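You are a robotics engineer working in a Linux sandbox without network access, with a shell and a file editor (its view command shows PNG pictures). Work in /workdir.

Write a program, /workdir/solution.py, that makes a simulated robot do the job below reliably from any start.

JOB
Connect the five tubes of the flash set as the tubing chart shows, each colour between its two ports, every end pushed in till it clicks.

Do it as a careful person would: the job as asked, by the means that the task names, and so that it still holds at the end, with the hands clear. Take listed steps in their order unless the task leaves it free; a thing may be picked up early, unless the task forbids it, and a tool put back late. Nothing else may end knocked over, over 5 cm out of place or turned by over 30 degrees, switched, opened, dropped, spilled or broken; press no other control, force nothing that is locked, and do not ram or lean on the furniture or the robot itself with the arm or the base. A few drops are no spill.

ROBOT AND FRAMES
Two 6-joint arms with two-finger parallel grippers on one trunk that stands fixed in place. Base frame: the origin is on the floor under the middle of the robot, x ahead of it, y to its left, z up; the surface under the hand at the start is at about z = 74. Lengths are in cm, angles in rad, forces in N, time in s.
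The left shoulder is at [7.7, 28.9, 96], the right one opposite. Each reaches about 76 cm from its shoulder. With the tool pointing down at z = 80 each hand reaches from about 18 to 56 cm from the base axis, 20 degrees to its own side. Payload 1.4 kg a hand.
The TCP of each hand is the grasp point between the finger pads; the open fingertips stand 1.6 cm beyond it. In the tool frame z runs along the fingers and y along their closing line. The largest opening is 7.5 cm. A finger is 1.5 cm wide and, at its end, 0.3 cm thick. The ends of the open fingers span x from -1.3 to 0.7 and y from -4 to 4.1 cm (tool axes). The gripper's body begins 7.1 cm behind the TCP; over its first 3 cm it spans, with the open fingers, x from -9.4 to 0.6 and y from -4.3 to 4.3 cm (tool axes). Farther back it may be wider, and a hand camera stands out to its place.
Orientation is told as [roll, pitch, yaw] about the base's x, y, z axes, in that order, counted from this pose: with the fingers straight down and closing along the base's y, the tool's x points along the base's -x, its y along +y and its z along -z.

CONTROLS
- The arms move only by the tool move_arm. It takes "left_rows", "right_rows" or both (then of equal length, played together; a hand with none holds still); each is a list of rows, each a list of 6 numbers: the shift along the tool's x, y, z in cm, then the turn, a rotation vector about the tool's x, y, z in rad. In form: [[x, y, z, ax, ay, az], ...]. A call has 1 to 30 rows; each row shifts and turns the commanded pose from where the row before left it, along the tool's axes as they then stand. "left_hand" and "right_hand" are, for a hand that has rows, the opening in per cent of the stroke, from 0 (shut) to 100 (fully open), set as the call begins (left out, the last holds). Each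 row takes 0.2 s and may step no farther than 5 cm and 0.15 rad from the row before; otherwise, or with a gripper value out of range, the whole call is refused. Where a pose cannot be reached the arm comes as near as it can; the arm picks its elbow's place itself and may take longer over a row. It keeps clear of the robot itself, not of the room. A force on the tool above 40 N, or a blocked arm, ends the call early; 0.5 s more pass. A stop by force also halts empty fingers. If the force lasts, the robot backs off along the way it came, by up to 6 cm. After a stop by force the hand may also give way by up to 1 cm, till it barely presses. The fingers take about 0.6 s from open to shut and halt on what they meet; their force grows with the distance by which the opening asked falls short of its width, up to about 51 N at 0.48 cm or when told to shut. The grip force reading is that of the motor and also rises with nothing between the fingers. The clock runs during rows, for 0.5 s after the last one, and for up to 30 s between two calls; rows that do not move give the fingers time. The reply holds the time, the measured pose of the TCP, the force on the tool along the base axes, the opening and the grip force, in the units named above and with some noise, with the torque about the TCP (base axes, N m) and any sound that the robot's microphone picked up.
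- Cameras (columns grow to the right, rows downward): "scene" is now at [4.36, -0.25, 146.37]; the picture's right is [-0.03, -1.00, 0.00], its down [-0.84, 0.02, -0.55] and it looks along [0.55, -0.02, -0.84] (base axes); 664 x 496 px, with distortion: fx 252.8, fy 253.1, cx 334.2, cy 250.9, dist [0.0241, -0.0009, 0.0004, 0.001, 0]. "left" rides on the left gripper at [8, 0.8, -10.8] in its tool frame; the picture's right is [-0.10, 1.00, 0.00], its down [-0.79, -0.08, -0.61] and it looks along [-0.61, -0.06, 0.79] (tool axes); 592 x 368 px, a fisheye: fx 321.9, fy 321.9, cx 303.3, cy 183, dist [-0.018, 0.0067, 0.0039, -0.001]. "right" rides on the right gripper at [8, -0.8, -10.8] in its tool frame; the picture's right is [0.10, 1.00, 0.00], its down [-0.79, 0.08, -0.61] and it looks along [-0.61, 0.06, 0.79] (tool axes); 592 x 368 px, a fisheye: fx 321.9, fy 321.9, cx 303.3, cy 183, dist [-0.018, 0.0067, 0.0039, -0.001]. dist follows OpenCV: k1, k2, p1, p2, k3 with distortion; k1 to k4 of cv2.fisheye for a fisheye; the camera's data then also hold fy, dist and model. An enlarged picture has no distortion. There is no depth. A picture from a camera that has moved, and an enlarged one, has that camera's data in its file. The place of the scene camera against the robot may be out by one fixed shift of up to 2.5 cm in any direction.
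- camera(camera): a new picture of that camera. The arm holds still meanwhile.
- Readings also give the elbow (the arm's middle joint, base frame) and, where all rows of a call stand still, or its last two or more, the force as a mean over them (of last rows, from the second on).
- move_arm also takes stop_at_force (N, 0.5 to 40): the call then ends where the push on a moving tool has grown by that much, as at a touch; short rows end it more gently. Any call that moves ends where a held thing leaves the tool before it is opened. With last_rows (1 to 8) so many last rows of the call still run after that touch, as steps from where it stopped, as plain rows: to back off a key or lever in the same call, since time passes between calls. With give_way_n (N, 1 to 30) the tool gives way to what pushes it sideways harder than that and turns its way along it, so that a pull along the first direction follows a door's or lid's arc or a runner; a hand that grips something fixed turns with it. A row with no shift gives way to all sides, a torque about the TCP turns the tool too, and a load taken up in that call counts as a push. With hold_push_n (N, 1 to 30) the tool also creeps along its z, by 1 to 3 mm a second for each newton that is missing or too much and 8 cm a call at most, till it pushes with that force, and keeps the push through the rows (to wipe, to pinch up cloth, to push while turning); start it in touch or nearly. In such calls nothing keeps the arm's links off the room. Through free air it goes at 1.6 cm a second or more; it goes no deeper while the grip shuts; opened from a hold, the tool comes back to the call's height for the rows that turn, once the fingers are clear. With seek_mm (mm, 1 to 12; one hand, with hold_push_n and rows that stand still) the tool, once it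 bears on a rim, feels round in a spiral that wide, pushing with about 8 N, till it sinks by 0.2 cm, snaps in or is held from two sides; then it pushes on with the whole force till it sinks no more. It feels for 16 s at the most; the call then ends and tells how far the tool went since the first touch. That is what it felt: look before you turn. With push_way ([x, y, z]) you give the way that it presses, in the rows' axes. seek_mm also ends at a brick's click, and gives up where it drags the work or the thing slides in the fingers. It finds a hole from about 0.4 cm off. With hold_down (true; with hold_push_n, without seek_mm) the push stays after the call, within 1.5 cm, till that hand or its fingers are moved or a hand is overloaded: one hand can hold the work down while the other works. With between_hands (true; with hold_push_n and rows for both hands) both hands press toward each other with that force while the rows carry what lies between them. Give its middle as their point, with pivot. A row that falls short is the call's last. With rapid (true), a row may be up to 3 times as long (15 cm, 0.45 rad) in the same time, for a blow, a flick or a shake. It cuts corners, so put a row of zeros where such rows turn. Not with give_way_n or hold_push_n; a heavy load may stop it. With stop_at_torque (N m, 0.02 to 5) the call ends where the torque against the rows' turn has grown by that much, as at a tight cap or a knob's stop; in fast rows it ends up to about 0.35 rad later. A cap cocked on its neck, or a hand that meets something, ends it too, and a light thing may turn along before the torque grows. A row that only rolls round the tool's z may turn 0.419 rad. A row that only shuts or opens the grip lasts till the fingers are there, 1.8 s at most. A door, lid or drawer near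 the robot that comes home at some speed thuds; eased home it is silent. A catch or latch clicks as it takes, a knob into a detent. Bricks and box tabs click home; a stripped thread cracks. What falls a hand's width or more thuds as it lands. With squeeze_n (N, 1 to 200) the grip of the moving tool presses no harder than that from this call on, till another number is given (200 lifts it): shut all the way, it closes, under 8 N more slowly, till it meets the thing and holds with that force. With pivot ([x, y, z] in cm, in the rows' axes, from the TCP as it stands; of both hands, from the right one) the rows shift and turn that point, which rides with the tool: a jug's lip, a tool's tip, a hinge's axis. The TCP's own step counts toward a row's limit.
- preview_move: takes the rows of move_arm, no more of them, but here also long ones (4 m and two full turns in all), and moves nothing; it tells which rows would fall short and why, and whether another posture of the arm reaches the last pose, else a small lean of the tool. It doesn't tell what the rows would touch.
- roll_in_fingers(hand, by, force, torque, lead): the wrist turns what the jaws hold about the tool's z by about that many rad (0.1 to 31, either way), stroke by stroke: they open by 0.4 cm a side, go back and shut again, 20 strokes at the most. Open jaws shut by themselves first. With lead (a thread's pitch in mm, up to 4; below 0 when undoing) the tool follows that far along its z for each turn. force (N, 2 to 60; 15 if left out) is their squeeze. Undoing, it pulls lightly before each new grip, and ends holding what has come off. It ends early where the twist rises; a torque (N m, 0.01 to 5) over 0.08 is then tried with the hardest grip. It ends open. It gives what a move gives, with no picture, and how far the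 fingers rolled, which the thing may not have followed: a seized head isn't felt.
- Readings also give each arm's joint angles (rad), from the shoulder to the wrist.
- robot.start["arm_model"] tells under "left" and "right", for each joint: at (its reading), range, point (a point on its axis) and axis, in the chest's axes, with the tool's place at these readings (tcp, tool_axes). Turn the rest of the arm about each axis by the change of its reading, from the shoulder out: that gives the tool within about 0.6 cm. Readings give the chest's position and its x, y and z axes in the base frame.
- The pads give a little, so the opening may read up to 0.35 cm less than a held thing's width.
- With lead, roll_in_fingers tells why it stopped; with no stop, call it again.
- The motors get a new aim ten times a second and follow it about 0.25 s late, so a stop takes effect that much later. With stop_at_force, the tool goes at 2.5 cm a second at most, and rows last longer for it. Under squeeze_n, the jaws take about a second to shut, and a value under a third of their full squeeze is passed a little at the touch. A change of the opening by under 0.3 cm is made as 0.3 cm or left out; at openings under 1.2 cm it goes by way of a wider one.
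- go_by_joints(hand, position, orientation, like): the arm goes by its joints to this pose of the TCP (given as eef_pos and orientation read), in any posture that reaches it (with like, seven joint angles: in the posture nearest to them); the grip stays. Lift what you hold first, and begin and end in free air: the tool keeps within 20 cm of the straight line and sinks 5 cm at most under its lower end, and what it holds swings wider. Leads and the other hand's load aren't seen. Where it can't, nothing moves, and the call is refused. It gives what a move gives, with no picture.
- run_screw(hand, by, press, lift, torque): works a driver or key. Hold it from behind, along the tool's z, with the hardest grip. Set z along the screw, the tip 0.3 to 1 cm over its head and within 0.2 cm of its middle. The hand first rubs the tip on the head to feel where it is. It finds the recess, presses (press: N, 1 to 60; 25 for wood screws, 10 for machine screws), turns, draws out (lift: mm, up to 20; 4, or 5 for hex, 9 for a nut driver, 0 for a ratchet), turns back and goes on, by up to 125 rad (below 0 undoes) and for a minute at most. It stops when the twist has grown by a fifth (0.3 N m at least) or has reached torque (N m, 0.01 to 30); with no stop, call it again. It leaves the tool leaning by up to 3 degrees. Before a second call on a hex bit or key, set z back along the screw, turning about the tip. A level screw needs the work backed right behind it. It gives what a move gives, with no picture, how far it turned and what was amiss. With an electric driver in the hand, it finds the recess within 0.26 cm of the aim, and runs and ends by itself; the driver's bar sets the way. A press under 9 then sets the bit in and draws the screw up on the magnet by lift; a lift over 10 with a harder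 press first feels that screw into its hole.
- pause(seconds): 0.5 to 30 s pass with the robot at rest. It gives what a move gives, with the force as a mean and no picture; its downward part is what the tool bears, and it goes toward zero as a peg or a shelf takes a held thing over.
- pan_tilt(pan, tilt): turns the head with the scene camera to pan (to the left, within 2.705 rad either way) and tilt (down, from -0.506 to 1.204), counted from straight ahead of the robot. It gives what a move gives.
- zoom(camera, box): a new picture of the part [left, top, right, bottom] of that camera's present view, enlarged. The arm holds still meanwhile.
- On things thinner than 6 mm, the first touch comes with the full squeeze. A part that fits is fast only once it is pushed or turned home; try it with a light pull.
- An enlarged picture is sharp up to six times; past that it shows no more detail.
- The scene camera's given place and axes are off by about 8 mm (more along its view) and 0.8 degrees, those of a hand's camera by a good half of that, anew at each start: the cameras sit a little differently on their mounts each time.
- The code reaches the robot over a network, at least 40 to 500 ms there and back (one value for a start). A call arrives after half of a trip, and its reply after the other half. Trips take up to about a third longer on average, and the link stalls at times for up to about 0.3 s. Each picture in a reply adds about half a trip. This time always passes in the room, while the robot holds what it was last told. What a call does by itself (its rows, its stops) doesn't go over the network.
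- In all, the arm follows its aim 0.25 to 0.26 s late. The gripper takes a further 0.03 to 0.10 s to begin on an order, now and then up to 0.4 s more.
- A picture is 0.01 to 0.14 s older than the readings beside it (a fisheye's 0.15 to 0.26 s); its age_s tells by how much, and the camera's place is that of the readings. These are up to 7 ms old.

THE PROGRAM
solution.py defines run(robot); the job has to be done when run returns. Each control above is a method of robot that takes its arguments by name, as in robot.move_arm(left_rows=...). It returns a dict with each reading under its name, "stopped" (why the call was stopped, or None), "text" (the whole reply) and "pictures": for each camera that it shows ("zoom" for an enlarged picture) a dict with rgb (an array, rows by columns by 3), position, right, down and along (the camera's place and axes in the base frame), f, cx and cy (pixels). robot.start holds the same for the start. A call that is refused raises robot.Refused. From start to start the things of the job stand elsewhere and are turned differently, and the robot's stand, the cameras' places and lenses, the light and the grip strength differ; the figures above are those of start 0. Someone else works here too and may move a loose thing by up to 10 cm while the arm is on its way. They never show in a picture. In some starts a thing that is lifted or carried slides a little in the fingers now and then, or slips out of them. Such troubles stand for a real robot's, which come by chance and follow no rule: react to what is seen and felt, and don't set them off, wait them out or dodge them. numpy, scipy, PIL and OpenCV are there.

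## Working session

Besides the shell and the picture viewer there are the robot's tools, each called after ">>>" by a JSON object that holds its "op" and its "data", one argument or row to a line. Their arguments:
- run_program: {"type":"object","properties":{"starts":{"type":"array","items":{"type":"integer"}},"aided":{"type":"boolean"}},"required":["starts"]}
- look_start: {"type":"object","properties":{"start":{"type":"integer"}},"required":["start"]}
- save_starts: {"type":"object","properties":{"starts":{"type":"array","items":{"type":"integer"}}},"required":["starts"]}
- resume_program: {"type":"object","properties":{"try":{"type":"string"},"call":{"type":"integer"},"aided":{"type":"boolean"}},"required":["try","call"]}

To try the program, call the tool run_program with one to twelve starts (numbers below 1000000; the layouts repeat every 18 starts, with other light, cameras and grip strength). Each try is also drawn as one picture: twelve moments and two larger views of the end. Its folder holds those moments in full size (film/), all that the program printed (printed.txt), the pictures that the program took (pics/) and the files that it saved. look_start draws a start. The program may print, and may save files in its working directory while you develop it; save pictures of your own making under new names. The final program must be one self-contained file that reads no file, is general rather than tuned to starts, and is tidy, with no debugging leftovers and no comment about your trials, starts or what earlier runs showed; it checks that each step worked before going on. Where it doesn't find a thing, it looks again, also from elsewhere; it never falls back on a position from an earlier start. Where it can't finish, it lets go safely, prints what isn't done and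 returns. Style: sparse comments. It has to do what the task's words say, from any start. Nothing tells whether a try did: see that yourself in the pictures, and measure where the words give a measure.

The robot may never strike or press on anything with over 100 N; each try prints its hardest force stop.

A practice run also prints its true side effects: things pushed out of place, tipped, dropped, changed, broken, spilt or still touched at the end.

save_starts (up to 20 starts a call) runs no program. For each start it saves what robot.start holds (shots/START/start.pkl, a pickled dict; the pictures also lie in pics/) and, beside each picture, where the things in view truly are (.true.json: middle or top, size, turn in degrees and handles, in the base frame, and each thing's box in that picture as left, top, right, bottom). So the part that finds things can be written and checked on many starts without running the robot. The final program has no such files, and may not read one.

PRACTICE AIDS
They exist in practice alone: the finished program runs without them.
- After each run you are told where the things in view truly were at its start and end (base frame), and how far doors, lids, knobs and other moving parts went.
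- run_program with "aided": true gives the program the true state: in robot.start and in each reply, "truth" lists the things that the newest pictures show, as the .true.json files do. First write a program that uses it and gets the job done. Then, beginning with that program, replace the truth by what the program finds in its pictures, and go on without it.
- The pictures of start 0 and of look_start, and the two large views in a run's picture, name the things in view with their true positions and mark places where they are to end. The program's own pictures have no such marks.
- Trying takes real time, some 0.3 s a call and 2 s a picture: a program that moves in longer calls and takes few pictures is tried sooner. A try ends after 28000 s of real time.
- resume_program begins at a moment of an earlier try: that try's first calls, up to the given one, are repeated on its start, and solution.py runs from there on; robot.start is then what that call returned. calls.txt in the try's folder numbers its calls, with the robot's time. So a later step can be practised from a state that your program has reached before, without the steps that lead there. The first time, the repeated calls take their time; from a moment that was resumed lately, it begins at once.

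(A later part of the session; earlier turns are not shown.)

```bash
cd /workdir; cat scene.py
```

```text
from core import *
from collections import Counter
from contextlib import suppress
from dataclasses import dataclass
from functools import partial
from scipy.sparse import coo_matrix, csgraph


def on_level(eye, points, z):
    """Where the rays from the eye through the points meet the level z."""
    rays = points - eye
    return eye + rays * ((z - eye[2]) / rays[..., 2])[..., None]


def locate_set(views):
    """The set's origin and yaw in the base frame, and the camera's pose in the set's frame; None if it does not show."""
    guess = vec(50, 28, BENCH_Z)
    views = [v.at(v.R, v.t - guess) for v in views]
    rings = np.vstack([find_rings(v, (-90, 32), (-16, 20)) for v in views])
    spots = on_level(views[0].t, np.c_[0 * rings[:, 0], rings[:, :2]], PORT_Z)
    pairs = match_rings(np.c_[spots[:, 1], spots[:, 0] + PORT_Z, rings[:, 2]], 30)
    if len(pairs) < 7:
        return None
    along, origin = np.polyfit(PORT_Y[pairs[:, 0]], spots[pairs[:, 1]], 1)
    yaw = np.arctan2(-along[0], along[1])
    origin = origin - PORT_Z * Z
    back = rot(-yaw * Z)
    prior = views[0].at(back @ views[0].R, back @ (views[0].t - origin))
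    hits = on_front((spots - views[0].t) @ views[0].R, prior.R, prior.t)
    rough = pose_from_rings(prior, hits[:, 1:], pairs, (1.5, 0.015))
    R, t, _, count = fit_front([v.at(rough.R, rough.t) for v in views], prior, (1.5, 0.015))
    return (origin + guess, yaw, R, t) if count > 60 else None


def climb(score, start, spread, rounds=7, count=150):
    """Cross-entropy search for the highest score near start."""
    random = np.random.default_rng(0)
    best, scatter = np.array(start, float), np.diag(np.square(spread))
    for _ in range(rounds):
        trials = np.vstack([best, random.multivariate_normal(best, scatter, count)])
        values = score(trials)
        elite = trials[np.argsort(-values)[:count // 8]]
        best, scatter = elite[:5].mean(0), 0.7 * np.cov(elite.T) + 0.3 * scatter
    return best, score(best[None])[0]


CHART = {"red": ("SOLVENTS A", "PUMP A"), "blue": ("SOLVENTS B", "PUMP B"), "black": ("DETECTOR OUT", "COLLECT IN"),
         "yellow": ("PUMP OUT", "COLUMN IN"), "green": ("DETECTOR IN", "COLUMN OUT")}
LENGTHS = {"red": 32, "blue": 32, "green": 38, "yellow": 39.5, "black": 40.5}
PROUD = 0.11
HUES = {"red": 0.57, "yellow": 1.43, "green": 2.9, "blue": -2.04}
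RADIUS, BODY, NOSE, BOOT = 0.65, 1.3, 2.2, 2.3  # of a plug, from its middle


def grid(*axes):
    return np.stack(np.meshgrid(*axes, indexing="ij"), -1).reshape(-1, len(axes))


def ramp(value, low, high):
    return np.clip((value - low) / (high - low), 0, 1)


def plug_outline():
    """Spots on a plug's outline as (along, across, bulge of an end face), their normals and weights."""
    parts = []
    for side in (-1, 1):
        out = vec(0, side, 0)
        parts += [(vec(u, 0.7 * side, 0), out, 1.0) for u in np.linspace(-1.1, 1.1, 7)]
        parts += [(vec(u, r * side, 0), out, 0.7) for u, r in ((-1.9, 0.37), (-2.2, 0.31), (-2.7, 0.25), (-3.2, 0.25))]
        parts += [(vec(u, 0.25 * side, 0), out, -0.7) for u in (2.7, 3.2)]
        parts += [(vec(BODY, v * side, np.sqrt(0.49 - v * v)), X, 1.0) for v in (0.15, 0.36, 0.52)]
        parts += [(vec(-BODY, v * side, -np.sqrt(0.49 - v * v)), -X, 1.0) for v in (0.56,)]
    points, normals, weights = map(np.array, zip(*parts))
    return points, normals, weights / weights[weights > 0].sum()


OUTLINE, OUTLINE_NORMALS, OUTLINE_WEIGHTS = plug_outline()
INSIDE = grid(np.linspace(-1.1, 1.1, 6), [-0.45, -0.15, 0.15, 0.45], [0])


@dataclass
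class Plug:
    colour: str
    centre: np.ndarray
    yaw: float
    score: float = 1.0  # 0 for an end that does not show: it stands where its tube was last seen
    cable: np.ndarray = None
    unseen: float = 0.0


class Plan:
    """The bench from above: for each colour, how surely each spot shows it."""

    SCALE = 10

    def __init__(self, views, low, high):
        self.eye, self.low = views[0].t, np.array(low, float)
        self.x, self.y = np.meshgrid(*[np.arange(a, b, 1 / self.SCALE) for a, b in zip(low, high)], indexing="ij")
        points = np.stack([self.x, self.y, np.full_like(self.x, RADIUS)], -1)
        layers = np.array([v.read(v.rgb.astype(np.float32), points) for v in views])
        seen = np.isfinite(layers).sum(0)
        light = np.log(np.nan_to_num(layers).sum(0) / np.maximum(seen, 1) + 10).astype(np.float32)
        seen = seen[..., 0] > 0
        ahead = seen & (self.x < -0.5)
        light -= np.median(light[ahead if ahead.any() else seen], 0)
        plain = seen & (np.ptp(light, axis=-1) < 0.15) & (np.abs(light).max(-1) < 0.5)
        self.plain = plain
        light[~seen] = 0
        ground = np.where((plain & ahead)[..., None], light, np.nan)[::4, ::4]
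        blank = np.isnan(ground[..., 0])
        ground = ground[tuple(ndimage.distance_transform_edt(blank, return_indices=True)[1])]
        ground = ndimage.median_filter(np.nan_to_num(ground), (11, 11, 1))
        light -= cv2.resize(ground, light.shape[1::-1])
        a, b = light[..., 0] - light[..., 1], light[..., :2].mean(-1) - light[..., 2]
        hue, chroma = np.arctan2(b, a), np.hypot(a, b)
        self.shows = {c: ramp(chroma, 0.15, 0.45) * ramp(np.abs(wrap(hue - h)), 0.5, 0.3) for c, h in HUES.items()}
        self.shows["black"] = ramp(light.max(-1), -0.06, -0.26) * ramp(chroma, 0.3, 0.15)
        self.ink = dict(self.shows, black=-1.5 * np.minimum(light.max(-1), 0))
        disc = cv2.getStructuringElement(cv2.MORPH_ELLIPSE, (11, 11))
        self.solid = dict(self.shows, black=cv2.morphologyEx(self.shows["black"], cv2.MORPH_CLOSE, disc))
        near = cv2.dilate(np.max([self.shows[c] for c in HUES], 0), np.ones((5, 5)))
        sure = dict(self.shows, black=ramp(self.ink["black"], 0.7, 1.0) * (1 - near))
        self.others = {c: np.max([sure[o] for o in sure if o != c], 0) for c in sure}
        dark = ramp(self.ink["black"], 0.35, 0.8)
        self.tubes = dict({c: self.shows[c] * (1 - dark) for c in HUES}, black=dark)

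    def read(self, image, points):
        cells = (points[..., :2] - self.low) * self.SCALE
        return np.nan_to_num(sample(image, cells[..., ::-1].reshape(-1, cells.shape[-2], 2))).reshape(cells.shape[:-1])

    def likeness(self, colour, poses, z=RADIUS):
        """How much each (x, y, yaw) looks like a level plug of this colour."""
        centre = np.c_[poses[:, :2], np.full(len(poses), z)]
        axis = np.c_[np.cos(poses[:, 2]), np.sin(poses[:, 2]), 0 * poses[:, 2]]
        sight = unit(centre - self.eye)
        across = unit(np.cross(axis, sight))
        end_on = (axis * sight).sum(1)[:, None]
        bulge = (axis - end_on * sight) * np.abs(end_on) / np.sqrt(1 - end_on**2)
        frame = np.stack([axis, across, bulge], 1)

        def at(image, spots):
            return self.read(image, on_level(self.eye, centre[:, None] + spots @ frame, RADIUS))

        step, ink = 0.14 * OUTLINE_NORMALS, self.ink[colour]
        edges = np.tanh(2 * np.maximum(at(ink, OUTLINE - step) - at(ink, OUTLINE + step), 0))
        return 0.75 * edges @ OUTLINE_WEIGHTS + 0.25 * at(self.solid[colour], INSIDE).mean(1)

    def plugs(self, colour, allowed):
        """The likeliest plugs of a colour that have their middle on an allowed spot."""
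        thick = (cv2.GaussianBlur(self.solid[colour], (0, 0), 0.4 * self.SCALE) > 0.6) & allowed
        spots = self.low + np.argwhere(thick[::2, ::2]) * 2 / self.SCALE
        if not len(spots):
            return []
        yaws = np.arange(32) * np.pi / 16
        scores = np.array([self.likeness(colour, np.c_[spots, np.full(len(spots), yaw)]) for yaw in yaws])
        best, found = scores.max(0), []
        while best.max() > 0.4 and len(found) < 6:
            k = best.argmax()
            pose, score = climb(lambda p: self.likeness(colour, p), [*spots[k], yaws[scores[:, k].argmax()]],
                                (0.15, 0.15, 0.1), 4, 100)
            found.append(Plug(colour, vec(*pose[:2], RADIUS), wrap(pose[2]), score))
            offset = (spots - spots[k]) @ rot(pose[2] * Z)[:2, :2]
            best[(np.abs(offset) < (3.0, 1.0)).all(1)] = 0
        return sorted(found, key=lambda p: -p.score)

    def trace(self, colour, allowed, start=None, end=None):
        """Spots (x, y, yaw back) 0.5 cm apart along a tube from start, up to end or as far as it shows."""
        own = (cv2.GaussianBlur(self.tubes[colour], (0, 0), 0.12 * self.SCALE) * allowed)[::2, ::2].ravel()
        cost = 1 / (0.02 + own**2 + 0.12 * self.others[colour][::2, ::2].ravel())
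        spots = np.c_[self.x[::2, ::2].ravel(), self.y[::2, ::2].ravel()]
        cell = np.arange(len(own)).reshape(self.x[::2, ::2].shape)
        a = np.r_[cell[:-1, :-1], cell[:-1, :-1], cell[:-1, :-1], cell[1:, :-1]].ravel()
        b = np.r_[cell[1:, :-1], cell[:-1, 1:], cell[1:, 1:], cell[:-1, 1:]].ravel()
        graph = coo_matrix(((cost[a] + cost[b]) / 2 * np.linalg.norm(spots[a] - spots[b], axis=1), (a, b)), (len(own),) * 2)

        def nearest(point):
            return np.linalg.norm(spots - point[:2], axis=1).argmin()

        first = own.argmax() if start is None else nearest(start)
        total, before = csgraph.dijkstra(graph, False, first, return_predecessors=True)
        path = [np.argmax(np.where((own > 0.6) & (total < 150), total, -1)) if end is None else nearest(end)]
        while before[path[-1]] >= 0:
            path.append(before[path[-1]])
        if len(path) < 15 or end is None and own[path[0]] < 0.6:
            return np.zeros((0, 3))
        line = ndimage.gaussian_filter1d(spots[path[::-1]], 1.5, 0, mode="nearest")
        run = np.r_[0, np.linalg.norm(np.diff(line, axis=0), axis=1).cumsum()]
        line = np.transpose([np.interp(np.arange(0, run[-1], 0.5), run, part) for part in line.T])
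        back = -ndimage.gaussian_filter1d(line, 1.2, 0, order=1, mode="nearest")
        return np.c_[line, np.arctan2(back[:, 1], back[:, 0])]


class Layout:
    """Which ports are filled, how the tubes run, and where their loose ends lie."""

    def __init__(self, plan, edges, believed):
        beside = ((plan.y > MODULES[0][0] + 0.6) & (plan.y < 26)) | (plan.y < MODULES[-1][1] - 0.6)
        self.bench = (plan.x > edges[0]) & (plan.y > edges[1]) & ((plan.x < -0.4) | beside)
        self.plan, self.filled, self.loose, self.lines = plan, {}, [], {}
        for colour, ports in CHART.items():
            for port in ports:
                self.inspect(colour, port, 0.45 if port in believed else 0.75)
            self.follow(colour)

    def inspect(self, colour, port, least):
        """Notes a plug in this port, with how far it stands out from being home."""
        (x, y, yaw), score = climb(partial(self.plan.likeness, colour, z=PORT_Z), [-BODY - 0.1, PORTS[port], 0],
                                   (0.35, 0.1, 0.05), 6, 200)
        out = 0.06 - BODY - x
        if score > least and -0.4 < out < 1.1 and abs(y - PORTS[port]) < 0.45 and abs(yaw) < 0.35:
            self.filled[port] = out if score > 0.7 else 0.0

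    def follow(self, colour):
        plan, allowed, ends, plugs = self.plan, self.bench.copy(), [], []
        length = LENGTHS[colour] - 2 * BOOT
        for port in self.filled.keys() & CHART[colour]:
            x, y, _ = on_level(plan.eye, vec(-BODY, PORTS[port], PORT_Z), RADIUS)
            allowed &= np.hypot(plan.x - x, plan.y - y) > 2.0
            ends.append(on_level(plan.eye, vec(-BODY - BOOT, PORTS[port], PORT_Z), RADIUS))
            plugs.append(None)
        for plug in plan.plugs(colour, allowed) if len(ends) < 2 else []:
            boot = plug.centre - BOOT * heading(plug.yaw)
            if len(ends) == 2 or plug.score < 0.6:
                break
            if plug.score > 0.8 or not ends or abs(len(plan.trace(colour, self.bench, ends[0], boot)) / 2 - length) < 4:
                ends.append(boot)
                plugs.append(plug)
        line = plan.trace(colour, self.bench, *(ends or plan.trace(colour, self.bench)[-1:]))
        line = line if len(ends) == 2 else line[:int(2 * length)]
        self.lines[colour] = line
        for k, cable in enumerate([line, line[::-1] + np.pi * Z]):
            if k < len(plugs) and plugs[k]:
                plugs[k].cable = cable
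                self.loose.append(plugs[k])
            elif k >= len(plugs) and len(cable):
                centre = vec(*cable[0, :2], RADIUS) + BOOT * heading(cable[0, 2])
                self.loose.append(Plug(colour, centre, cable[0, 2], 0, cable, length - len(line) / 2))

    def lying_over(self, plug, behind):
        """The colours of the tubes that lie over a plug and its tube, up to that far behind it."""
        body = plug.centre + np.arange(BODY, -BOOT, -0.5)[:, None] * heading(plug.yaw)
        line = np.vstack([body, plug.cable[:max(0, int(2 * (behind - BOOT)))]])[:, :2]
        line = np.linspace(line[:-1], line[1:], 4, endpoint=False).reshape(-1, 2)
        hidden, over = self.plan.read(self.plan.tubes[plug.colour], line) < 0.35, set()
        for colour, other in self.lines.items():
            spots = line[hidden & (self.plan.read(self.plan.tubes[colour], line) > 0.6)]
            if colour != plug.colour and len(other) and (cKDTree(other[:, :2]).query(spots)[0] < 2.5).any():
                over.add(colour)
        return over

    def undone(self):
        return [port for port in PORTS if self.filled.get(port, np.inf) > PROUD]


def plug_edges():
    """Spots on the edges that a plug shows from behind, their directions, and the normals of the faces there."""
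    a = np.arange(7) * np.pi / 3
    corner = np.c_[0 * a, np.sin(a), np.cos(a)]
    flat = unit(corner[:-1] + corner[1:])
    edges = []
    for k in range(6):
        for s in np.linspace(0.1, 0.9, 5):
            spot, way = (1 - s) * corner[k] + s * corner[k + 1], corner[k + 1] - corner[k]
            edges += [(0.75 * spot + 1.18 * X, way, flat[k], flat[k]), (0.75 * spot - 1.18 * X, way, flat[k], -X),
                      (0.66 * spot - BODY * X, way, -X, -X)]
        edges += [(0.75 * corner[k] + u * X, X, flat[k - 1], flat[k]) for u in (-0.7, 0, 0.7)]
    for b in np.linspace(-1.9, 1.9, 12):
        out = vec(0, np.sin(b), np.cos(b))
        edges += [(r * out - u * X, np.cross(X, out), -X, -X) for u, r in ((BODY, 0.45), (2.22, 0.3))]
    return [np.array(part) for part in zip(*edges)]


EDGES = plug_edges()


def edge_strengths(view, blurs):
    light = cv2.GaussianBlur(np.log(view.rgb.astype(np.float32) + 12), (0, 0), 1.3)
    gx, gy = cv2.Sobel(light, -1, 1, 0), cv2.Sobel(light, -1, 0, 1)
    tensor = np.dstack([(gx * gx).sum(2), (gx * gy).sum(2), (gy * gy).sum(2)])
    power = tensor[..., :1] + tensor[..., 2:]
    return [cv2.GaussianBlur(tensor / (power + 4 * np.median(power) + 1e-6), (0, 0), blur) for blur in blurs]


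def fit_held(view, centre, axes):
    """The middle and the axis of a plug seen from close behind, near the given pose, and how well they fit."""
    points, ways, *faces = EDGES
    rear = centre - BODY * axes[:, 0]
    shifts = np.array([unit(rear - view.t), axes[:, 1], axes[:, 2]])

    def place(x):
        R = axes @ Rotation.from_euler("xyz", x[:, 3:]).as_matrix()
        return rear + x[:, :3] @ shifts + BODY * R[:, :, 0], R

    def score(image, x):
        middle, R = place(x)
        spots = middle[:, None] + points @ R.transpose(0, 2, 1)
        uv = view.project(spots)
        dx, dy = unit(view.project(spots + 0.01 * ways @ R.transpose(0, 2, 1)) - uv).transpose(2, 0, 1)
        xx, xy, yy = np.nan_to_num(sample(image, uv)).transpose(2, 0, 1)
        along = ((xx - yy) * (dy * dy - dx * dx) - 4 * xy * dx * dy) / (xx + yy + 0.5)
        eye = (view.t - middle)[:, None] @ R - points
        return (along * (np.maximum(*[(eye * face).sum(-1) for face in faces]) > 0)).sum(1) / 100

    coarse, medium, fine = [partial(score, image) for image in edge_strengths(view, (9, 4, 1.8))]
    spread, fits = vec(0.4, 0.05, 0.22, 0.2, 0.08, 0.03), []
    outline = climb(coarse, np.zeros(6), spread, 6, 300)[0]
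    for pitch in np.linspace(-0.2, 0.25, 6):
        x = climb(medium, np.r_[outline[:4], pitch, 0], spread * (1, 0.5, 0.3, 0.3, 0.4, 0.5), 5, 120)[0]
        fits.append(climb(fine, x, 0.15 * spread, 5, 100))
    x, value = max(fits, key=lambda fit: fit[1])
    middle, R = place(x[None])
    return middle[0], R[0, :, 0], value
```

```bash
cd /workdir; sed -n 1,420p job.py
```

```text
from scene import *

TILT, STEEP, BEHIND, OPEN = 0.7, 0.2, 0.3, 2.3
AHEAD = np.eye(6)[0]
FRONT_VIEW = [100, 30, 510, 300]


def finger_points():
    levels = [-7.1, -5.4, -4.8, -3.8, -2.1, -0.9, 0.3, 1.6]
    fronts, thicknesses = [-9.5, -9.5, -7.6, -5.6, -3.6, -2.3, -1.0, -0.1], [2.3, 2.3, 1.9, 1.4, 0.9, 0.7, 0.5, 0.3]
    slices = []
    for z in np.linspace(levels[0], levels[-1], 15):
        front = np.interp(z, levels, fronts)
        slices.append(grid(np.linspace(front, TIP[0], 3 - int(front)), [np.interp(z, levels, thicknesses)], [z]))
    return np.vstack(slices)


FINGER = finger_points()
HOUSING = np.vstack([grid(np.linspace(-9.5, 0.6, 7), np.linspace(-4.3, 4.3, 6), [-7.1, -10.1]),
                     grid(np.linspace(3.5, 10, 5), np.linspace(-2.6, 2.6, 4), [-10.6, -13.6])])


def pose_at(point, z, yaw, tilt, lean=0.0):
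    return vec(point[0], point[1], z, wrap(yaw), tilt, lean)


def port_pose(port, back=0.0):
    return vec(-BODY - BEHIND - back, PORTS[port], PORT_Z - 0.5, 0, TILT, 0)


def bearing_of(v):
    return np.arctan2(v[1], v[0])


def other_port(colour, port):
    return next(p for p in CHART[colour] if p != port)


@dataclass
class Hold:
    """A place to take a tube by: its plug, or the tube itself at some distance behind the plug."""
    plug: Plug
    point: np.ndarray
    yaw: float
    behind: float

    @classmethod
    def of(cls, plug, behind=BEHIND):
        return cls(plug, plug.centre - behind * heading(plug.yaw), plug.yaw, behind)

    @property
    def width(self):
        return 2 * RADIUS if self.behind < BODY else 0.5

    @property
    def gap(self):
        return self.width + 1.0


@dataclass
class Step:
    cost: float
    kind: str
    arm: Arm
    hold: Hold
    start: np.ndarray
    end: object


class Planner:
    """Weighs what can be done with the tubes as they lie."""

    def __init__(self, arms, edges):
        self.arms, self.edges = arms, edges
        self.layout, self.tries = None, Counter()

    def room(self, pose, gap):
        """The least distance from the set, the plugs in it and what stands near, as the hand comes down to this pose."""
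        finger = FINGER + gap / 2 * Y
        p, R = frame(pose)
        x, y, z = (p + np.vstack([finger, finger * (1, -1, 1), HOUSING]) @ R.T).T
        beside = np.maximum(y - MODULES[0][0], MODULES[-1][1] - y)
        housing = np.maximum(np.maximum(-x, z - SET_TOP), beside)
        nook = np.min([beside, 27 - y, np.maximum(10 - x, 16 - y)], 0)
        apart = np.minimum(housing, np.maximum(2.5 - x, nook) + 2 * (z > 12))
        over = np.minimum(x + 4.5, 0)**2 + np.maximum(z - PORT_Z, 0)**2
        for port in self.layout.filled:
            apart = np.minimum(apart, np.sqrt(over + (y - PORTS[port])**2) - 0.9)
        return apart.min()

    def crowding(self, colour, point, yaw, across, length):
        """How much of the strips to both sides of a point is taken by tubes of other colours."""
        across, plan = np.linspace(*across, 5), self.layout.plan
        spots = grid(np.linspace(-length, length, 7), np.r_[across, -across], [0]) @ rot(yaw * Z).T
        return plan.read(plan.others[colour], spots + vec(point[0], point[1], 0)).mean()

    def trouble(self, hold):
        """The cost of other tubes under or between the fingers."""
        beside = self.crowding(hold.plug.colour, hold.point, hold.yaw, (hold.width / 2, hold.gap / 2 + 0.5), 0.8)
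        between = self.crowding(hold.plug.colour, hold.point, hold.yaw, (0.05, 0.3), 0.8)
        return 30 * beside + 15 * between + 0.6 * abs(hold.behind - BEHIND)**0.5

    def pinned(self, hold):
        """The cost of other tubes that would be lifted with this end."""
        return 12 * len(self.layout.lying_over(hold.plug, hold.behind + 0.5))

    def hanging(self, plug):
        return not plug.score and (plug.centre[:2] < np.add(self.edges, 1.5)).any()

    def fits(self, arm, pose, gap):
        return arm.reaches(pose) and arm.reaches(raised(pose, CLEAR), 0.04) and self.room(pose, gap) > 0.35

    def path(self, arm, start, end):
        """Poses for carrying from above start to above end, as low as the set allows; None if there are none."""
        path = np.linspace(start, end, 10)
        path[1:-1, 0] = np.minimum(path[1:-1, 0], -5.5)
        if abs(end[3] - start[3]) < 2.2:
            for z in (4.5, 6.5, 9):
                poses = [raised(pose, z) for pose in path]
                if all(arm.reaches(pose, 0.03) and self.room(pose, 1.4) > 0.5 for pose in poses[1:-1]):
                    return poses
        return None

    @staticmethod
    def serves(arm, port):
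        return arm.reaches(port_pose(port, -1.2)) and arm.reaches(raised(port_pose(port), CLEAR), 0.04)

    def stretch(self, arm, port):
        return 0.02 * abs(PORTS[port] - arm.side * 30 + arm.rig.calibration.x[1])

    def can_connect(self, arm, point, yaw, port, slack=0.0):
        return self.serves(arm, port) and all(self.fits(arm, pose_at(point, 0, yaw + turn, TILT), OPEN)
                                              for turn in {-slack, slack})

    def mate(self, plug):
        """Where the tube's other end lies."""
        others = (p.centre for p in self.layout.loose if p.colour == plug.colour and p is not plug)
        return next(others, plug.centre - LENGTHS[plug.colour] * heading(plug.yaw))

    def port_for(self, plug):
        """The port for this end with which the tube does not cross itself, the way to its
        other port (1 is left), and whether that one is filled already."""
        ports = CHART[plug.colour]
        free = [port for port in ports if port not in self.layout.filled]
        port = free[0] if plug.centre[1] > self.mate(plug)[1] else free[-1]
        return port, -1 if port == ports[0] else 1, len(free) == 1

    def tail_cost(self, plug):
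        """The cost of connecting this end first, by what becomes of the other."""
        (port, side, second), mate = self.port_for(plug), self.mate(plug)
        if second:
            return 0
        length = LENGTHS[plug.colour]
        pushed = length - 9 - side * (mate[1] - PORTS[port])
        landing = vec(np.clip(mate[0], -13, -7), PORTS[port] + side * (length - 9), 0)
        served = any(self.can_connect(arm, landing, side * 1.4, other_port(plug.colour, port)) for arm in self.arms)
        return (0.15 * max(pushed - 5, 0)**2 + 2.5 * (not served)
                + 6 * self.crowding(plug.colour, landing, np.pi / 2, (0.2, 1.8), 2.0))

    def connections(self, plug):
        port = self.port_for(plug)[0]
        cost = 3 * (1 - plug.score) + self.tail_cost(plug)
        for hold in [Hold.of(plug, behind) for behind in (0.0, BEHIND, 0.7) if plug.score]:
            start, extra = pose_at(hold.point, 0, hold.yaw, TILT), self.trouble(hold) + self.pinned(hold)
            for arm in self.arms:
                if self.can_connect(arm, hold.point, hold.yaw, port) and self.path(arm, start, port_pose(port, 4)):
                    yield Step(cost + extra + self.stretch(arm, port), "connect", arm, hold, start, port)

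    def holds(self, plug, length):
        yield from (Hold.of(plug, behind) for behind in (-0.4, BEHIND, 0.8) if plug.score)
        for k, spot in list(enumerate(plug.cable))[2:int(2 * length):2]:
            if (spot[:2] > np.add(self.edges, 1.3)).all():
                yield Hold(plug, vec(*spot[:2], 0), spot[2], BOOT + k / 2)

    def grasps(self, plug, length):
        """Ways to take this end steeply from above, the best first."""
        found = []
        for hold in self.holds(plug, length):
            trouble = self.trouble(hold)
            for arm in self.arms:
                for yaw in (hold.yaw, hold.yaw + np.pi):
                    leans = [0, -0.2 * np.sign(np.sin(yaw))]
                    pose = next((p for p in (pose_at(hold.point, 0, yaw, STEEP, lean) for lean in leans)
                                 if self.fits(arm, p, hold.gap)), None)
                    if pose is not None:
                        found.append((trouble + 2 * abs(pose[5]), arm, hold, pose))
        return sorted(found, key=lambda grasp: grasp[0])

    def spot_cost(self, colour, spot, yaw):
        return 25 * self.crowding(colour, spot - heading(yaw), yaw, (0.2, 2.4), 3.2) + 0.025 * (spot[0] + 10)**2

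    def places(self, plug):
        """Free spots where this end would stay as it is put down, the best first."""
        port, side, second = self.port_for(plug)
        length, mate, found = LENGTHS[plug.colour], self.mate(plug), []
        others = np.array([p.centre for p in self.layout.loose if p.colour != plug.colour]).reshape(-1, 3)
        for spot in grid(np.arange(self.edges[0] + 4, -4.9, 1.25), np.arange(self.edges[1] + 5, 22, 2), [RADIUS]):
            way = np.linalg.norm(spot - plug.centre)
            if second:
                span = spot - vec(-5, PORTS[other_port(plug.colour, port)], RADIUS)
                taut = np.linalg.norm(span) / (length - 3.7)
                if not 0.5 < taut < 0.92 or side * span[1] > -8:
                    continue
                yaws, cost = [bearing_of(span) + side * 0.85 * np.sqrt(6 * (1 - taut))], 0
            else:
                drawn = np.linalg.norm(spot - mate) - length
                if drawn < -1.5:
                    continue
                line = unit(spot - mate - np.clip(drawn, 0, length - 5) * 0.5 * unit(plug.centre - mate))
                along = np.clip((spot - others) @ line, 0, length)
                cost = 1.0 * (np.linalg.norm(spot - along[:, None] * line - others, axis=1) < 1.8).sum()
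                cost += 0.15 * max(side * (PORTS[port] - spot[1]) - 5 + 2 * length * (side * line[1] > 0) - 9, 0)**2
                yaws = [bearing_of(line), bearing_of(line) + side * 0.45]
            for k, yaw in enumerate(yaws if way > 2.5 else []):
                found.append((cost + 0.03 * way + self.spot_cost(plug.colour, spot, yaw) + 0.4 * k, spot, yaw))
        return sorted(found, key=lambda place: place[0])[:120]

    def shifts(self, plug):
        """Moves of this end to where a hand can connect it from, or at least part of the way round."""
        port = self.port_for(plug)[0]
        grasps = [(extra + self.pinned(hold), arm, hold, start) for extra, arm, hold, start in self.grasps(plug, 3.5)]
        grasps = sorted(grasps, key=lambda grasp: grasp[0])[:8]
        places = self.places(plug) if grasps and plug.score else []
        places = [place for place in places if place[0] < 8]
        for most, base in ((np.pi, 2), (1.0, 6)):
            for cost, spot, yaw in places:
                if any(self.can_connect(arm, spot, yaw, port, 0.2) for arm in self.arms):
                    for extra, arm, hold, start in grasps:
                        turn = np.clip(wrap(yaw - hold.yaw), -most, most)
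                        end = pose_at(spot - hold.behind * heading(hold.yaw + turn), 0, start[3] + turn, STEEP)
                        if extra < grasps[0][0] + 4 and self.fits(arm, end, hold.gap) and self.path(arm, start, end):
                            yield Step(base + cost + extra, "shift", arm, hold, start, end)
                            return

    def pulls(self, plug):
        """Pulls on the tube that draw this end out from under others, or back over the bench's edge."""
        grasps, hanging, anchored = self.grasps(plug, 18), self.hanging(plug), self.port_for(plug)[2]
        exposed = any(extra < 2 and hold.behind < BODY and not self.pinned(hold) for extra, _, hold, _ in grasps)
        for extra, arm, hold, start in grasps[:10]:
            slack = LENGTHS[plug.colour] - BOOT - plug.unseen - hold.behind
            for turn, way in grid(np.linspace(-1.0, 1.0, 5), [8, 12] if hanging else [4, 7]):
                point = hold.point - way * heading(hold.yaw + turn)
                line = unit((plug.centre - point) * (1, 1, 0))
                centre = point + line * (np.linalg.norm((plug.centre - hold.point)[:2]) + hanging * plug.unseen)
                cost = self.spot_cost(plug.colour, centre, bearing_of(line))
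                if hanging:
                    cost = np.sqrt(cost) - 4
                elif max(point[0], hold.point[0]) > -9:
                    cost += 15 * self.crowding(plug.colour, (point + hold.point) / 2, hold.yaw + turn, (0.2, 1.2), way / 2)
                twist = np.clip(wrap(bearing_of(line) - hold.yaw), -0.6, 0.6)
                end = pose_at(point, 0, start[3] + twist, STEEP)
                taut = anchored and len(plug.cable) and np.linalg.norm(point[:2] - plug.cable[-1, :2]) > slack - 1
                if (point[:2] > np.add(self.edges, 2.5)).all() and not taut and self.fits(arm, end, hold.gap):
                    end[2] = 4.5 if hanging else 1.8
                    yield Step((10 if exposed else 3) + extra + 0.5 * cost, "pull", arm, hold, start, end)

    def rakes(self, plug):
        """Strokes of the shut fingers that draw a tube away from the set's front."""
        for hold in self.holds(plug, 9):
            if hold.behind < BODY or hold.point[0] < -4:
                continue
            for arm in self.arms:
                for side in (-1, 1):
                    start = vec(min(hold.point[0] + 1.1, -0.45), hold.point[1], 0, side * np.pi / 2, 0.1, -side * 0.4)
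                    end = np.r_[-6.5, start[1:]]
                    if (self.room(start, 0) > 0.1 and self.room(end, 0) > 0.5 and arm.reaches(raised(start, CLEAR))
                            and arm.reaches(start) and arm.reaches(end)):
                        yield Step(5.5 + 0.2 * hold.behind + 3 * max(0, hold.point[0] + 1.5), "rake", arm, hold, start, end)

    def seatings(self):
        """Pushes on plugs that are in their ports but not home."""
        for colour, ports in CHART.items():
            for port in set(ports) & set(self.layout.undone()) & self.layout.filled.keys():
                out = self.layout.filled[port]
                hold = Hold.of(Plug(colour, vec(-BODY - out, PORTS[port], PORT_Z), 0))
                for arm in self.arms:
                    if self.serves(arm, port) and self.tries[port] < 3:
                        cost = (-10 if out > 0.35 else 99) + self.stretch(arm, port)
                        yield Step(cost, "seat", arm, hold, port_pose(port, out), port)

    def attempt(self, step):
        if step.kind == "seat":
            return step.end
        return step.hold.plug.colour, self.port_for(step.hold.plug)[0], step.kind

    def best_for(self, plugs):
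        """The cheapest step for one tube; what was tried before costs more."""
        leading = [p for p in plugs if self.tail_cost(p) < 8 or self.hanging(p)] or plugs
        hanging, steps = any(map(self.hanging, plugs)), []
        for least, offers in ((0, self.connections), (2.5, self.shifts), (3.5, self.pulls), (6, self.rakes)):
            if hanging or all(step.cost > least for step in steps):
                for step in [step for plug in leading for step in offers(plug)]:
                    step.cost += 2 * self.tries[self.attempt(step)] - 8 * self.hanging(step.hold.plug)
                    steps.append(step)
        return min(steps, key=lambda step: step.cost, default=None)

    def choose(self):
        """A begun tube is finished first, one at the front is freed early, one that lies under others waits."""
        steps, unfinished = list(self.seatings()), {plug.colour for plug in self.layout.loose}
        for rank, (colour, ports) in enumerate(CHART.items()):
            step = self.best_for([plug for plug in self.layout.loose if plug.colour == colour])
            if step is not None:
                at_front = step.kind != "connect" and step.hold.plug.centre[0] > -4.5
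                step.cost += -4 if self.layout.filled.keys() & ports else -5 if at_front else 1.5 * rank
                if step.kind in ("connect", "shift"):
                    step.cost += 7 * len(self.layout.lying_over(step.hold.plug, LENGTHS[colour]) & unfinished)
                print(f" {colour[:3]}:{step.kind[:4]} {step.cost:.1f}", end="")  # DBG
                steps.append(step)
        best = min(steps, key=lambda step: step.cost, default=None)
        if best is not None:
            self.tries[self.attempt(best)] += 1
        return best


class Job:
    HEAD_AIMS = [(0.0, 1.0), (0.3, 0.95), (-0.3, 0.95), (0.0, 0.8)]
    PORT_AIMS = [(0, -0.05), (0, -0.24), (-0.17, -0.1), (0.17, -0.1), (0, 0.14)]

    def __init__(self, robot):
        self.rig = Rig(robot)
        self.scene = View(robot.start["pictures"]["scene"])
        self.head_aims = list(self.HEAD_AIMS)
        self.scene_pose, self.planner, self.filled = None, None, set()

    def overview(self):
        boxes = [self.scene.box(grid([27, 60], [y - 22, y + 22], [BENCH_Z])) for y in (40, 0, -40)]
        return [View(self.rig.zoom("scene", box)) for box in boxes]

    def look_elsewhere(self):
        """Turns the head to an aim that it has not had yet."""
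        if not self.head_aims:
            raise Halted("nothing more can be seen to do")
        pan, tilt = self.head_aims.pop(0)
        self.rig.call("pan_tilt", pan=pan, tilt=tilt)
        before, self.scene = self.scene, View(self.rig.call("camera", camera="scene")["pictures"]["scene"])
        if self.scene_pose:
            turn = self.scene_pose[0] @ before.R.T
            prior = self.scene.at(turn @ self.scene.R, self.scene_pose[1] + turn @ (self.scene.t - before.t))
            self.scene_pose = fit_front([v.at(prior.R, prior.t) for v in self.overview()], prior, (0.3, 0.008))[:2]

    def find_set(self):
        for arm in self.rig.arms:
            arm.park()
        while not (found := locate_set(views := self.overview())):
            self.look_elsewhere()
        origin, yaw, *self.scene_pose = found
        self.rig.calibration = Calibration({a.hand: a.chain for a in self.rig.arms}, origin, yaw)
        plan = Plan([v.at(*self.scene_pose) for v in views], (-30, -90), (0, 30))
        edges = (plan.x[plan.plain[:, 300:900].mean(1) > 0.5, 0].min(),
                 plan.y[0, plan.plain[150:290].mean(0) > 0.5].min())
        self.planner = Planner(self.rig.arms, edges)

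    def calibrate(self, arm):
        """Looks at the set's front from several poses to learn where the hand truly is."""
        calibration, views, readings = self.rig.calibration, [], []
        for y, x, z, yaw, tilt in [(14, -11, 9, 0, 0.6), (22, -8, 6, 0, 0.7), (8, -7, 5, 0, 0.7), (-4, -8, 6, -0.5, 0.5),
                                   (2, -9, 6, 0.6, 0.5), (14, -10, 9, 0, 0.2), (20, -8, 6, -0.8, 0.6)]:
            pose = vec(x, np.clip(arm.side * y - calibration.x[1], -54, -3), z, arm.side * yaw, tilt, 0)
            if not arm.reaches(pose):
                continue
            if views:
                arm.move(pose, rest=2)
            else:
                arm.reach_out(pose, STROKE)
            views.append(arm.look(FRONT_VIEW))
            readings.append(arm.reading())
            self.sight(arm, views[-1], readings[-1], 3.0 if calibration.sightings_of(arm.hand) else 6.0)
        if len(calibration.sightings_of(arm.hand)) < 3:
            raise Halted(f"the {arm.hand} hand's camera does not see the ports")
        calibration.sightings = [s for s in calibration.sightings if s[0] != arm.hand]
        arm.shift = find_fingertips(views, arm.sense("finger_gap"))
        for view, reading in zip(views, readings):
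            self.sight(arm, view.at(*arm.mount()), reading, 3.0)
        print(arm.hand, len(calibration.sightings_of(arm.hand)), len(views), arm.shift, calibration.x[:4], self.planner.edges)  # DBG

    def sight(self, arm, view, reading, reach):
        """Adds what a hand's picture shows of the set's front to the calibration."""
        p, R = self.rig.calibration.true_pose(arm.hand, *reading)
        R, t, information, count = sight_front(view.at(R @ view.R, p + R @ view.t), reach, (reach / 3, 0.05))
        if count > 40:
            self.rig.calibration.add(arm.hand, reading, (view.R, view.t), R, t, information)

    def tip_error(self, arm):
        """How far the fingertips are seen to be from where the calibration puts them."""
        view = arm.look(FRONT_VIEW)
        prior = arm.in_set(view)
        R, t, information, count = fit_front([prior], prior, (0.35, 0.03))
        if count < 40:
            return np.zeros(3)
        self.rig.calibration.add(arm.hand, arm.reading(), arm.mount(), R, t, information)
        return t + R @ view.R.T @ (TIP - view.t) - arm.tip()

    def survey(self):
        plan = Plan([v.at(*self.scene_pose) for v in self.overview()], (-22, -78), (10, 36))
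        self.planner.layout = layout = Layout(plan, self.planner.edges, self.filled)
        print(*[f"({p} gone)" for p in self.filled - set(layout.filled)], *[f"({p} out {o:.2f})" for p, o in layout.filled.items() if o > PROUD or p not in self.filled], end="")  # DBG
        self.filled = set(layout.filled)
        print("loose", *[f"{p.colour[:3]}({p.centre[0]:.1f},{p.centre[1]:.1f},{np.degrees(p.yaw):.0f}|{p.score:.2f})" for p in layout.loose])  # DBG

    def look_again(self, arm, hold):
        """The shift and turn of a hold from where it was, as the hand's camera sees it."""
        p, R = arm.frame()
        view = arm.in_set(arm.look_at(R.T @ (hold.point - p), 5))
        plan, plug = Plan([view], hold.point[:2] - 6, hold.point[:2] + 6), hold.plug
        if hold.behind < BODY:
            pose, score = climb(partial(plan.likeness, plug.colour), [*plug.centre[:2], plug.yaw], (0.5, 0.5, 0.1), 7, 300)
            seen = Hold.of(Plug(plug.colour, vec(*pose[:2], RADIUS), pose[2]), hold.behind)
            shift, turn = seen.point - hold.point, wrap(seen.yaw - hold.yaw)
        else:
            sideways = np.linspace(-0.9, 0.9, 19)
            spots = grid(sideways, np.linspace(-1, 1, 9), [0])[:, [1, 0, 2]] @ rot(hold.yaw * Z).T + hold.point
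            spots = on_level(plan.eye, spots * (1, 1, 0) + 0.25 * Z, RADIUS).reshape(len(sideways), -1, 3)
            shows = ndimage.uniform_filter1d(plan.read(plan.tubes[plug.colour], spots).mean(1), 5)
            shift, turn = sideways[(shows - 0.1 * np.abs(sideways)).argmax()] * heading(hold.yaw + np.pi / 2), 0
            score = shows.max()
        print(f" seen {shift[0]:.2f},{shift[1]:.2f},{turn:.2f}|{score:.2f}", end="")  # DBG
        if score < 0.5 or np.linalg.norm(shift) > 1.5:
            raise Halted(f"the {plug.colour} tube is not where it was")
        return vec(*shift[:2], 0, turn, 0, 0)
```

```bash
cd /workdir; sed -n '421,$p' job.py
```

```text
    def close_on(self, arm, hold):
        gap = arm.grip(0)
        print(" gap", gap, end="")  # DBG
        if not hold.width - 0.42 < gap < hold.width + 0.2:
            raise Halted(f"the fingers did not close on the {hold.plug.colour} tube")

    def take(self, step):
        arm, hold, pose = step.arm, step.hold, step.start
        hover = np.r_[pose[:2], 6, pose[3], min(pose[4], 0.45), pose[5]]
        arm.reach_out(hover if self.planner.fits(arm, hover, hold.gap) else raised(pose, CLEAR), hold.gap)
        pose = pose + self.look_again(arm, hold)
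        if self.planner.room(pose, hold.gap) < 0.1 or not arm.reaches(pose, 0.02):
            raise Halted("there is no room for the hand")
        arm.move(raised(pose, 5), raised(pose, 2.1), step=2, rest=1)
        arm.settle(0.1, 2)
        height = arm.touch_down()
        print(" down", np.round(arm.tip() - pose[:3], 2), f'F{arm.sense("mean force")[2]:.0f}', end="")  # DBG
        if height > 0.95:
            raise Halted("the fingers landed on something")
        self.close_on(arm, hold)
        return pose

    def carry(self, arm, poses):
        gap = arm.sense("finger_gap")
        arm.move(*poses, step=2.5, turn=0.12, rest=2)
        if arm.sense("finger_gap") < min(0.6 * gap, gap - 0.08):
            raise Halted("the tube slipped out")

    def put_down(self, arm, gap):
        arm.nudge((0.5 - arm.tip()[2]) * Z, step=0.4, rest=1)
        arm.grip(gap + 0.3)

    def shift(self, step):
        start = self.take(step)
        path = self.planner.path(step.arm, step.start, step.end)
        self.carry(step.arm, [raised(start, path[0][2]), *path[1:], raised(step.end, 1.8)])
        self.put_down(step.arm, step.hold.gap)

    def pull(self, step):
        self.carry(step.arm, [raised(self.take(step), step.end[2]), step.end, raised(step.end, 1.8)])
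        self.put_down(step.arm, step.hold.gap)

    def rake(self, step):
        arm = step.arm
        arm.reach_out(raised(step.start, CLEAR) - AHEAD, 0)
        arm.move(raised(step.start, 2.1) - 0.3 * AHEAD, step=1.5, rest=1)
        arm.goal = raised(step.start, 2.1)
        arm.settle(0.1, 2)
        height = arm.touch_down()
        print(" down", np.round(arm.tip() - step.start[:3], 2), arm.sense("mean force"), end="")  # DBG
        arm.goal = raised(step.end, height)
        arm.nudge((step.end[0] - step.start[0]) * X + 0.08 * Z, step=0.6, rest=1)

    def held(self, arm, step):
        """The nose and the axis of the plug between the fingers, in the hand's frame."""
        axes = attitude(0, TILT).T
        centre = TIP + axes @ vec(step.hold.behind, 0, 0.55)
        view = arm.look_at(centre, 2.2)
        for guess in (0, 0.4, -0.35):
            middle, axis, score = fit_held(view, centre + guess * axes[:, 2], axes)
            print(f"\n   held {(middle - centre) @ axes} p {-np.degrees(axis @ axes[:, 2]):.1f} y {np.degrees(axis @ axes[:, 1]):.1f}|{score:.2f}", end="")  # DBG
            if score > 0.33:
                return middle + NOSE * axis, axis
        if self.planner.tries[self.planner.attempt(step)] < 3:
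            raise Halted("the plug does not show well between the fingers")
        return centre + NOSE * axes[:, 0], axes[:, 0]

    def connect(self, step):
        arm, port, planner = step.arm, step.end, self.planner
        ready = port_pose(port, 4)
        start = self.take(step)
        path = planner.path(arm, step.start, ready)
        self.carry(arm, [raised(start, path[0][2]), *path[1:], ready])
        for dy, dz in self.PORT_AIMS:
            nose, axis = self.held(arm, step)
            level = attitude(0, TILT) @ axis
            tilt = TILT - np.arcsin(level[2])
            pose = vec(0, 0, 0, -bearing_of(level), np.clip(tilt, 0.6, 0.92), 0)
            error = self.tip_error(arm)
            pose[:3] = vec(-0.5, PORTS[port] + dy, PORT_Z + dz) - attitude(*pose[3:]) @ (nose - TIP) - error
            home = pose + 1.4 * AHEAD
            print(" err", error, f"room {planner.room(home, 1.3):.1f}", end="")  # DBG
            if abs(tilt - pose[4]) > 0.06 or planner.room(home, 1.3) < 0 or not arm.reaches(home, 0.02):
                raise Halted("the plug sits askew in the fingers")
            arm.move(pose - 0.7 * AHEAD, pose, step=0.8, rest=1)
            arm.settle(0.06)
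            entered = self.push(arm, nose, 0.5, 20)
            if self.rig.heard("snap", "click"):
                self.filled.add(port)
                arm.grip(2.6)
                return
            self.carry(arm, [pose - AHEAD, ready])
            if entered:
                break
        raise Halted(f"the {step.hold.plug.colour} plug did not click into {port}")

    def seat(self, step):
        arm, pose = step.arm, step.start
        arm.reach_out(raised(pose, 7) - 2 * AHEAD, OPEN)
        pose = pose - np.r_[self.tip_error(arm), 0, 0, 0]
        arm.move(raised(pose, 5), pose, step=1.2, rest=1)
        arm.settle(0.08)
        self.close_on(arm, step.hold)
        nose = TIP + attitude(0, TILT).T @ vec(BEHIND + NOSE, 0, 0.5)
        self.push(arm, nose, 0, 20 if self.planner.layout.filled[step.end] > 0.35 else 14)
        arm.grip(2.6)

    def push(self, arm, nose, clearance, most):
        """Pushes the held plug ahead, ever harder till it clicks, and eases off. False if it stays on the rim."""
        (p, R), lag, start = arm.aim, arm.aim[0] - arm.reading()[0], arm.tip()[0]
        ahead = heading(self.rig.calibration.x[3])

        def lean(force, dip=0.0):
            point, turned = p + R @ nose + (arm.tip()[0] - start - 0.025 * force + 0.15) * ahead, rot(-dip * Y) @ R
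            arm.press((point - turned @ nose, turned), nose, force * ahead)

        self.rig.sounds.clear()
        arm.drive([(p + (clearance + 0.1) * ahead, R)], step=0.3, rest=1)
        depths = []
        for force, dip in [(2, 0), (5, 0), (8, 0), (11, 0), (13.5, 0), (16, 0), (18, 0), (18, 0.06), (20, 0.06)]:
            if force > most or self.rig.heard("snap", "click"):
                break
            lean(force, dip)
            depths.append(arm.tip()[0] - start - clearance)
            if clearance and force == 8 and depths[-1] - depths[0] < 0.27 and depths[-1] < 0.45:
                print(" rim", np.array(depths), end="")  # DBG
                arm.drive([(p + clearance * ahead, R)], step=1.0, rest=1)
                return False
        print(" push", np.array(depths), self.rig.sounds, arm.sense("mean force").round(), end="")  # DBG
        lean(6)
        arm.drive([(arm.reading()[0] + lag, R)], step=0.8, rest=1)
        return True

    def let_go(self, arm):
        """Lays down whatever the hand holds, clear of the set, and opens."""
        if arm.goal is None or arm.sense("grip_force") < 5:
            return
        pose = arm.pose()
        if pose[2] > 1.0 and arm.sense("finger_gap") > 0.08:
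            clear = np.r_[min(pose[0], -6.5), pose[1:4], min(pose[4], TILT), pose[5]]
            arm.move(clear, raised(clear, 1.8), step=1, rest=1)
            self.put_down(arm, OPEN)
        else:
            arm.grip(max(arm.sense("finger_gap") + 0.6, 1.3))

    def withdraw(self, arm):
        """Frees the hand and parks it."""
        for _ in range(4):
            try:
                self.let_go(arm)
                return arm.park()
            except Halted:
                print("  (withdraw halted)", end="")  # DBG
                with suppress(Halted):
                    arm.grip(OPEN)
                    arm.nudge(2 * Z - X, step=1, rest=1)
        raise Halted(f"the {arm.hand} arm is caught")

    def perform(self, action, arm, *arguments):
        """Whether the action went through; the arm is parked in either case."""
        try:
            action(*arguments)
            return True
        except Halted as reason:
            print(f"\n  HALTED {str(reason)[:90]}", end="")  # DBG
            return False
        finally:
            self.withdraw(arm)
            print()  # DBG

    def work(self):
        self.find_set()
        for arm in self.rig.arms:
            if not any(self.perform(self.calibrate, arm, arm) for _ in range(3)):
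                raise Halted(f"the {arm.hand} hand could not be located")
        self.survey()
        for _ in range(60):
            if not self.planner.layout.undone():
                return
            step = self.planner.choose()
            if step is None:
                self.look_elsewhere()
            else:
                print(f"\n[{self.rig.state['time_s']:.0f}] {step.arm.hand} {step.kind} {step.hold.plug.colour} b{step.hold.behind}", step.start[[0, 1, 3, 5]], step.end if isinstance(step.end, str) else step.end[[0, 1, 3]], end="")  # DBG
                self.perform(getattr(self, step.kind), step.arm, step)
            self.survey()

    def run(self):
        try:
            self.work()
        except Halted as reason:
            print(f"Stopped: {reason}.")
        layout = self.planner and self.planner.layout
        undone = layout.undone() if layout else list(PORTS)
        print(f"Not done, no plug is home in: {', '.join(undone)}." if undone else "All five tubes are connected.")
```

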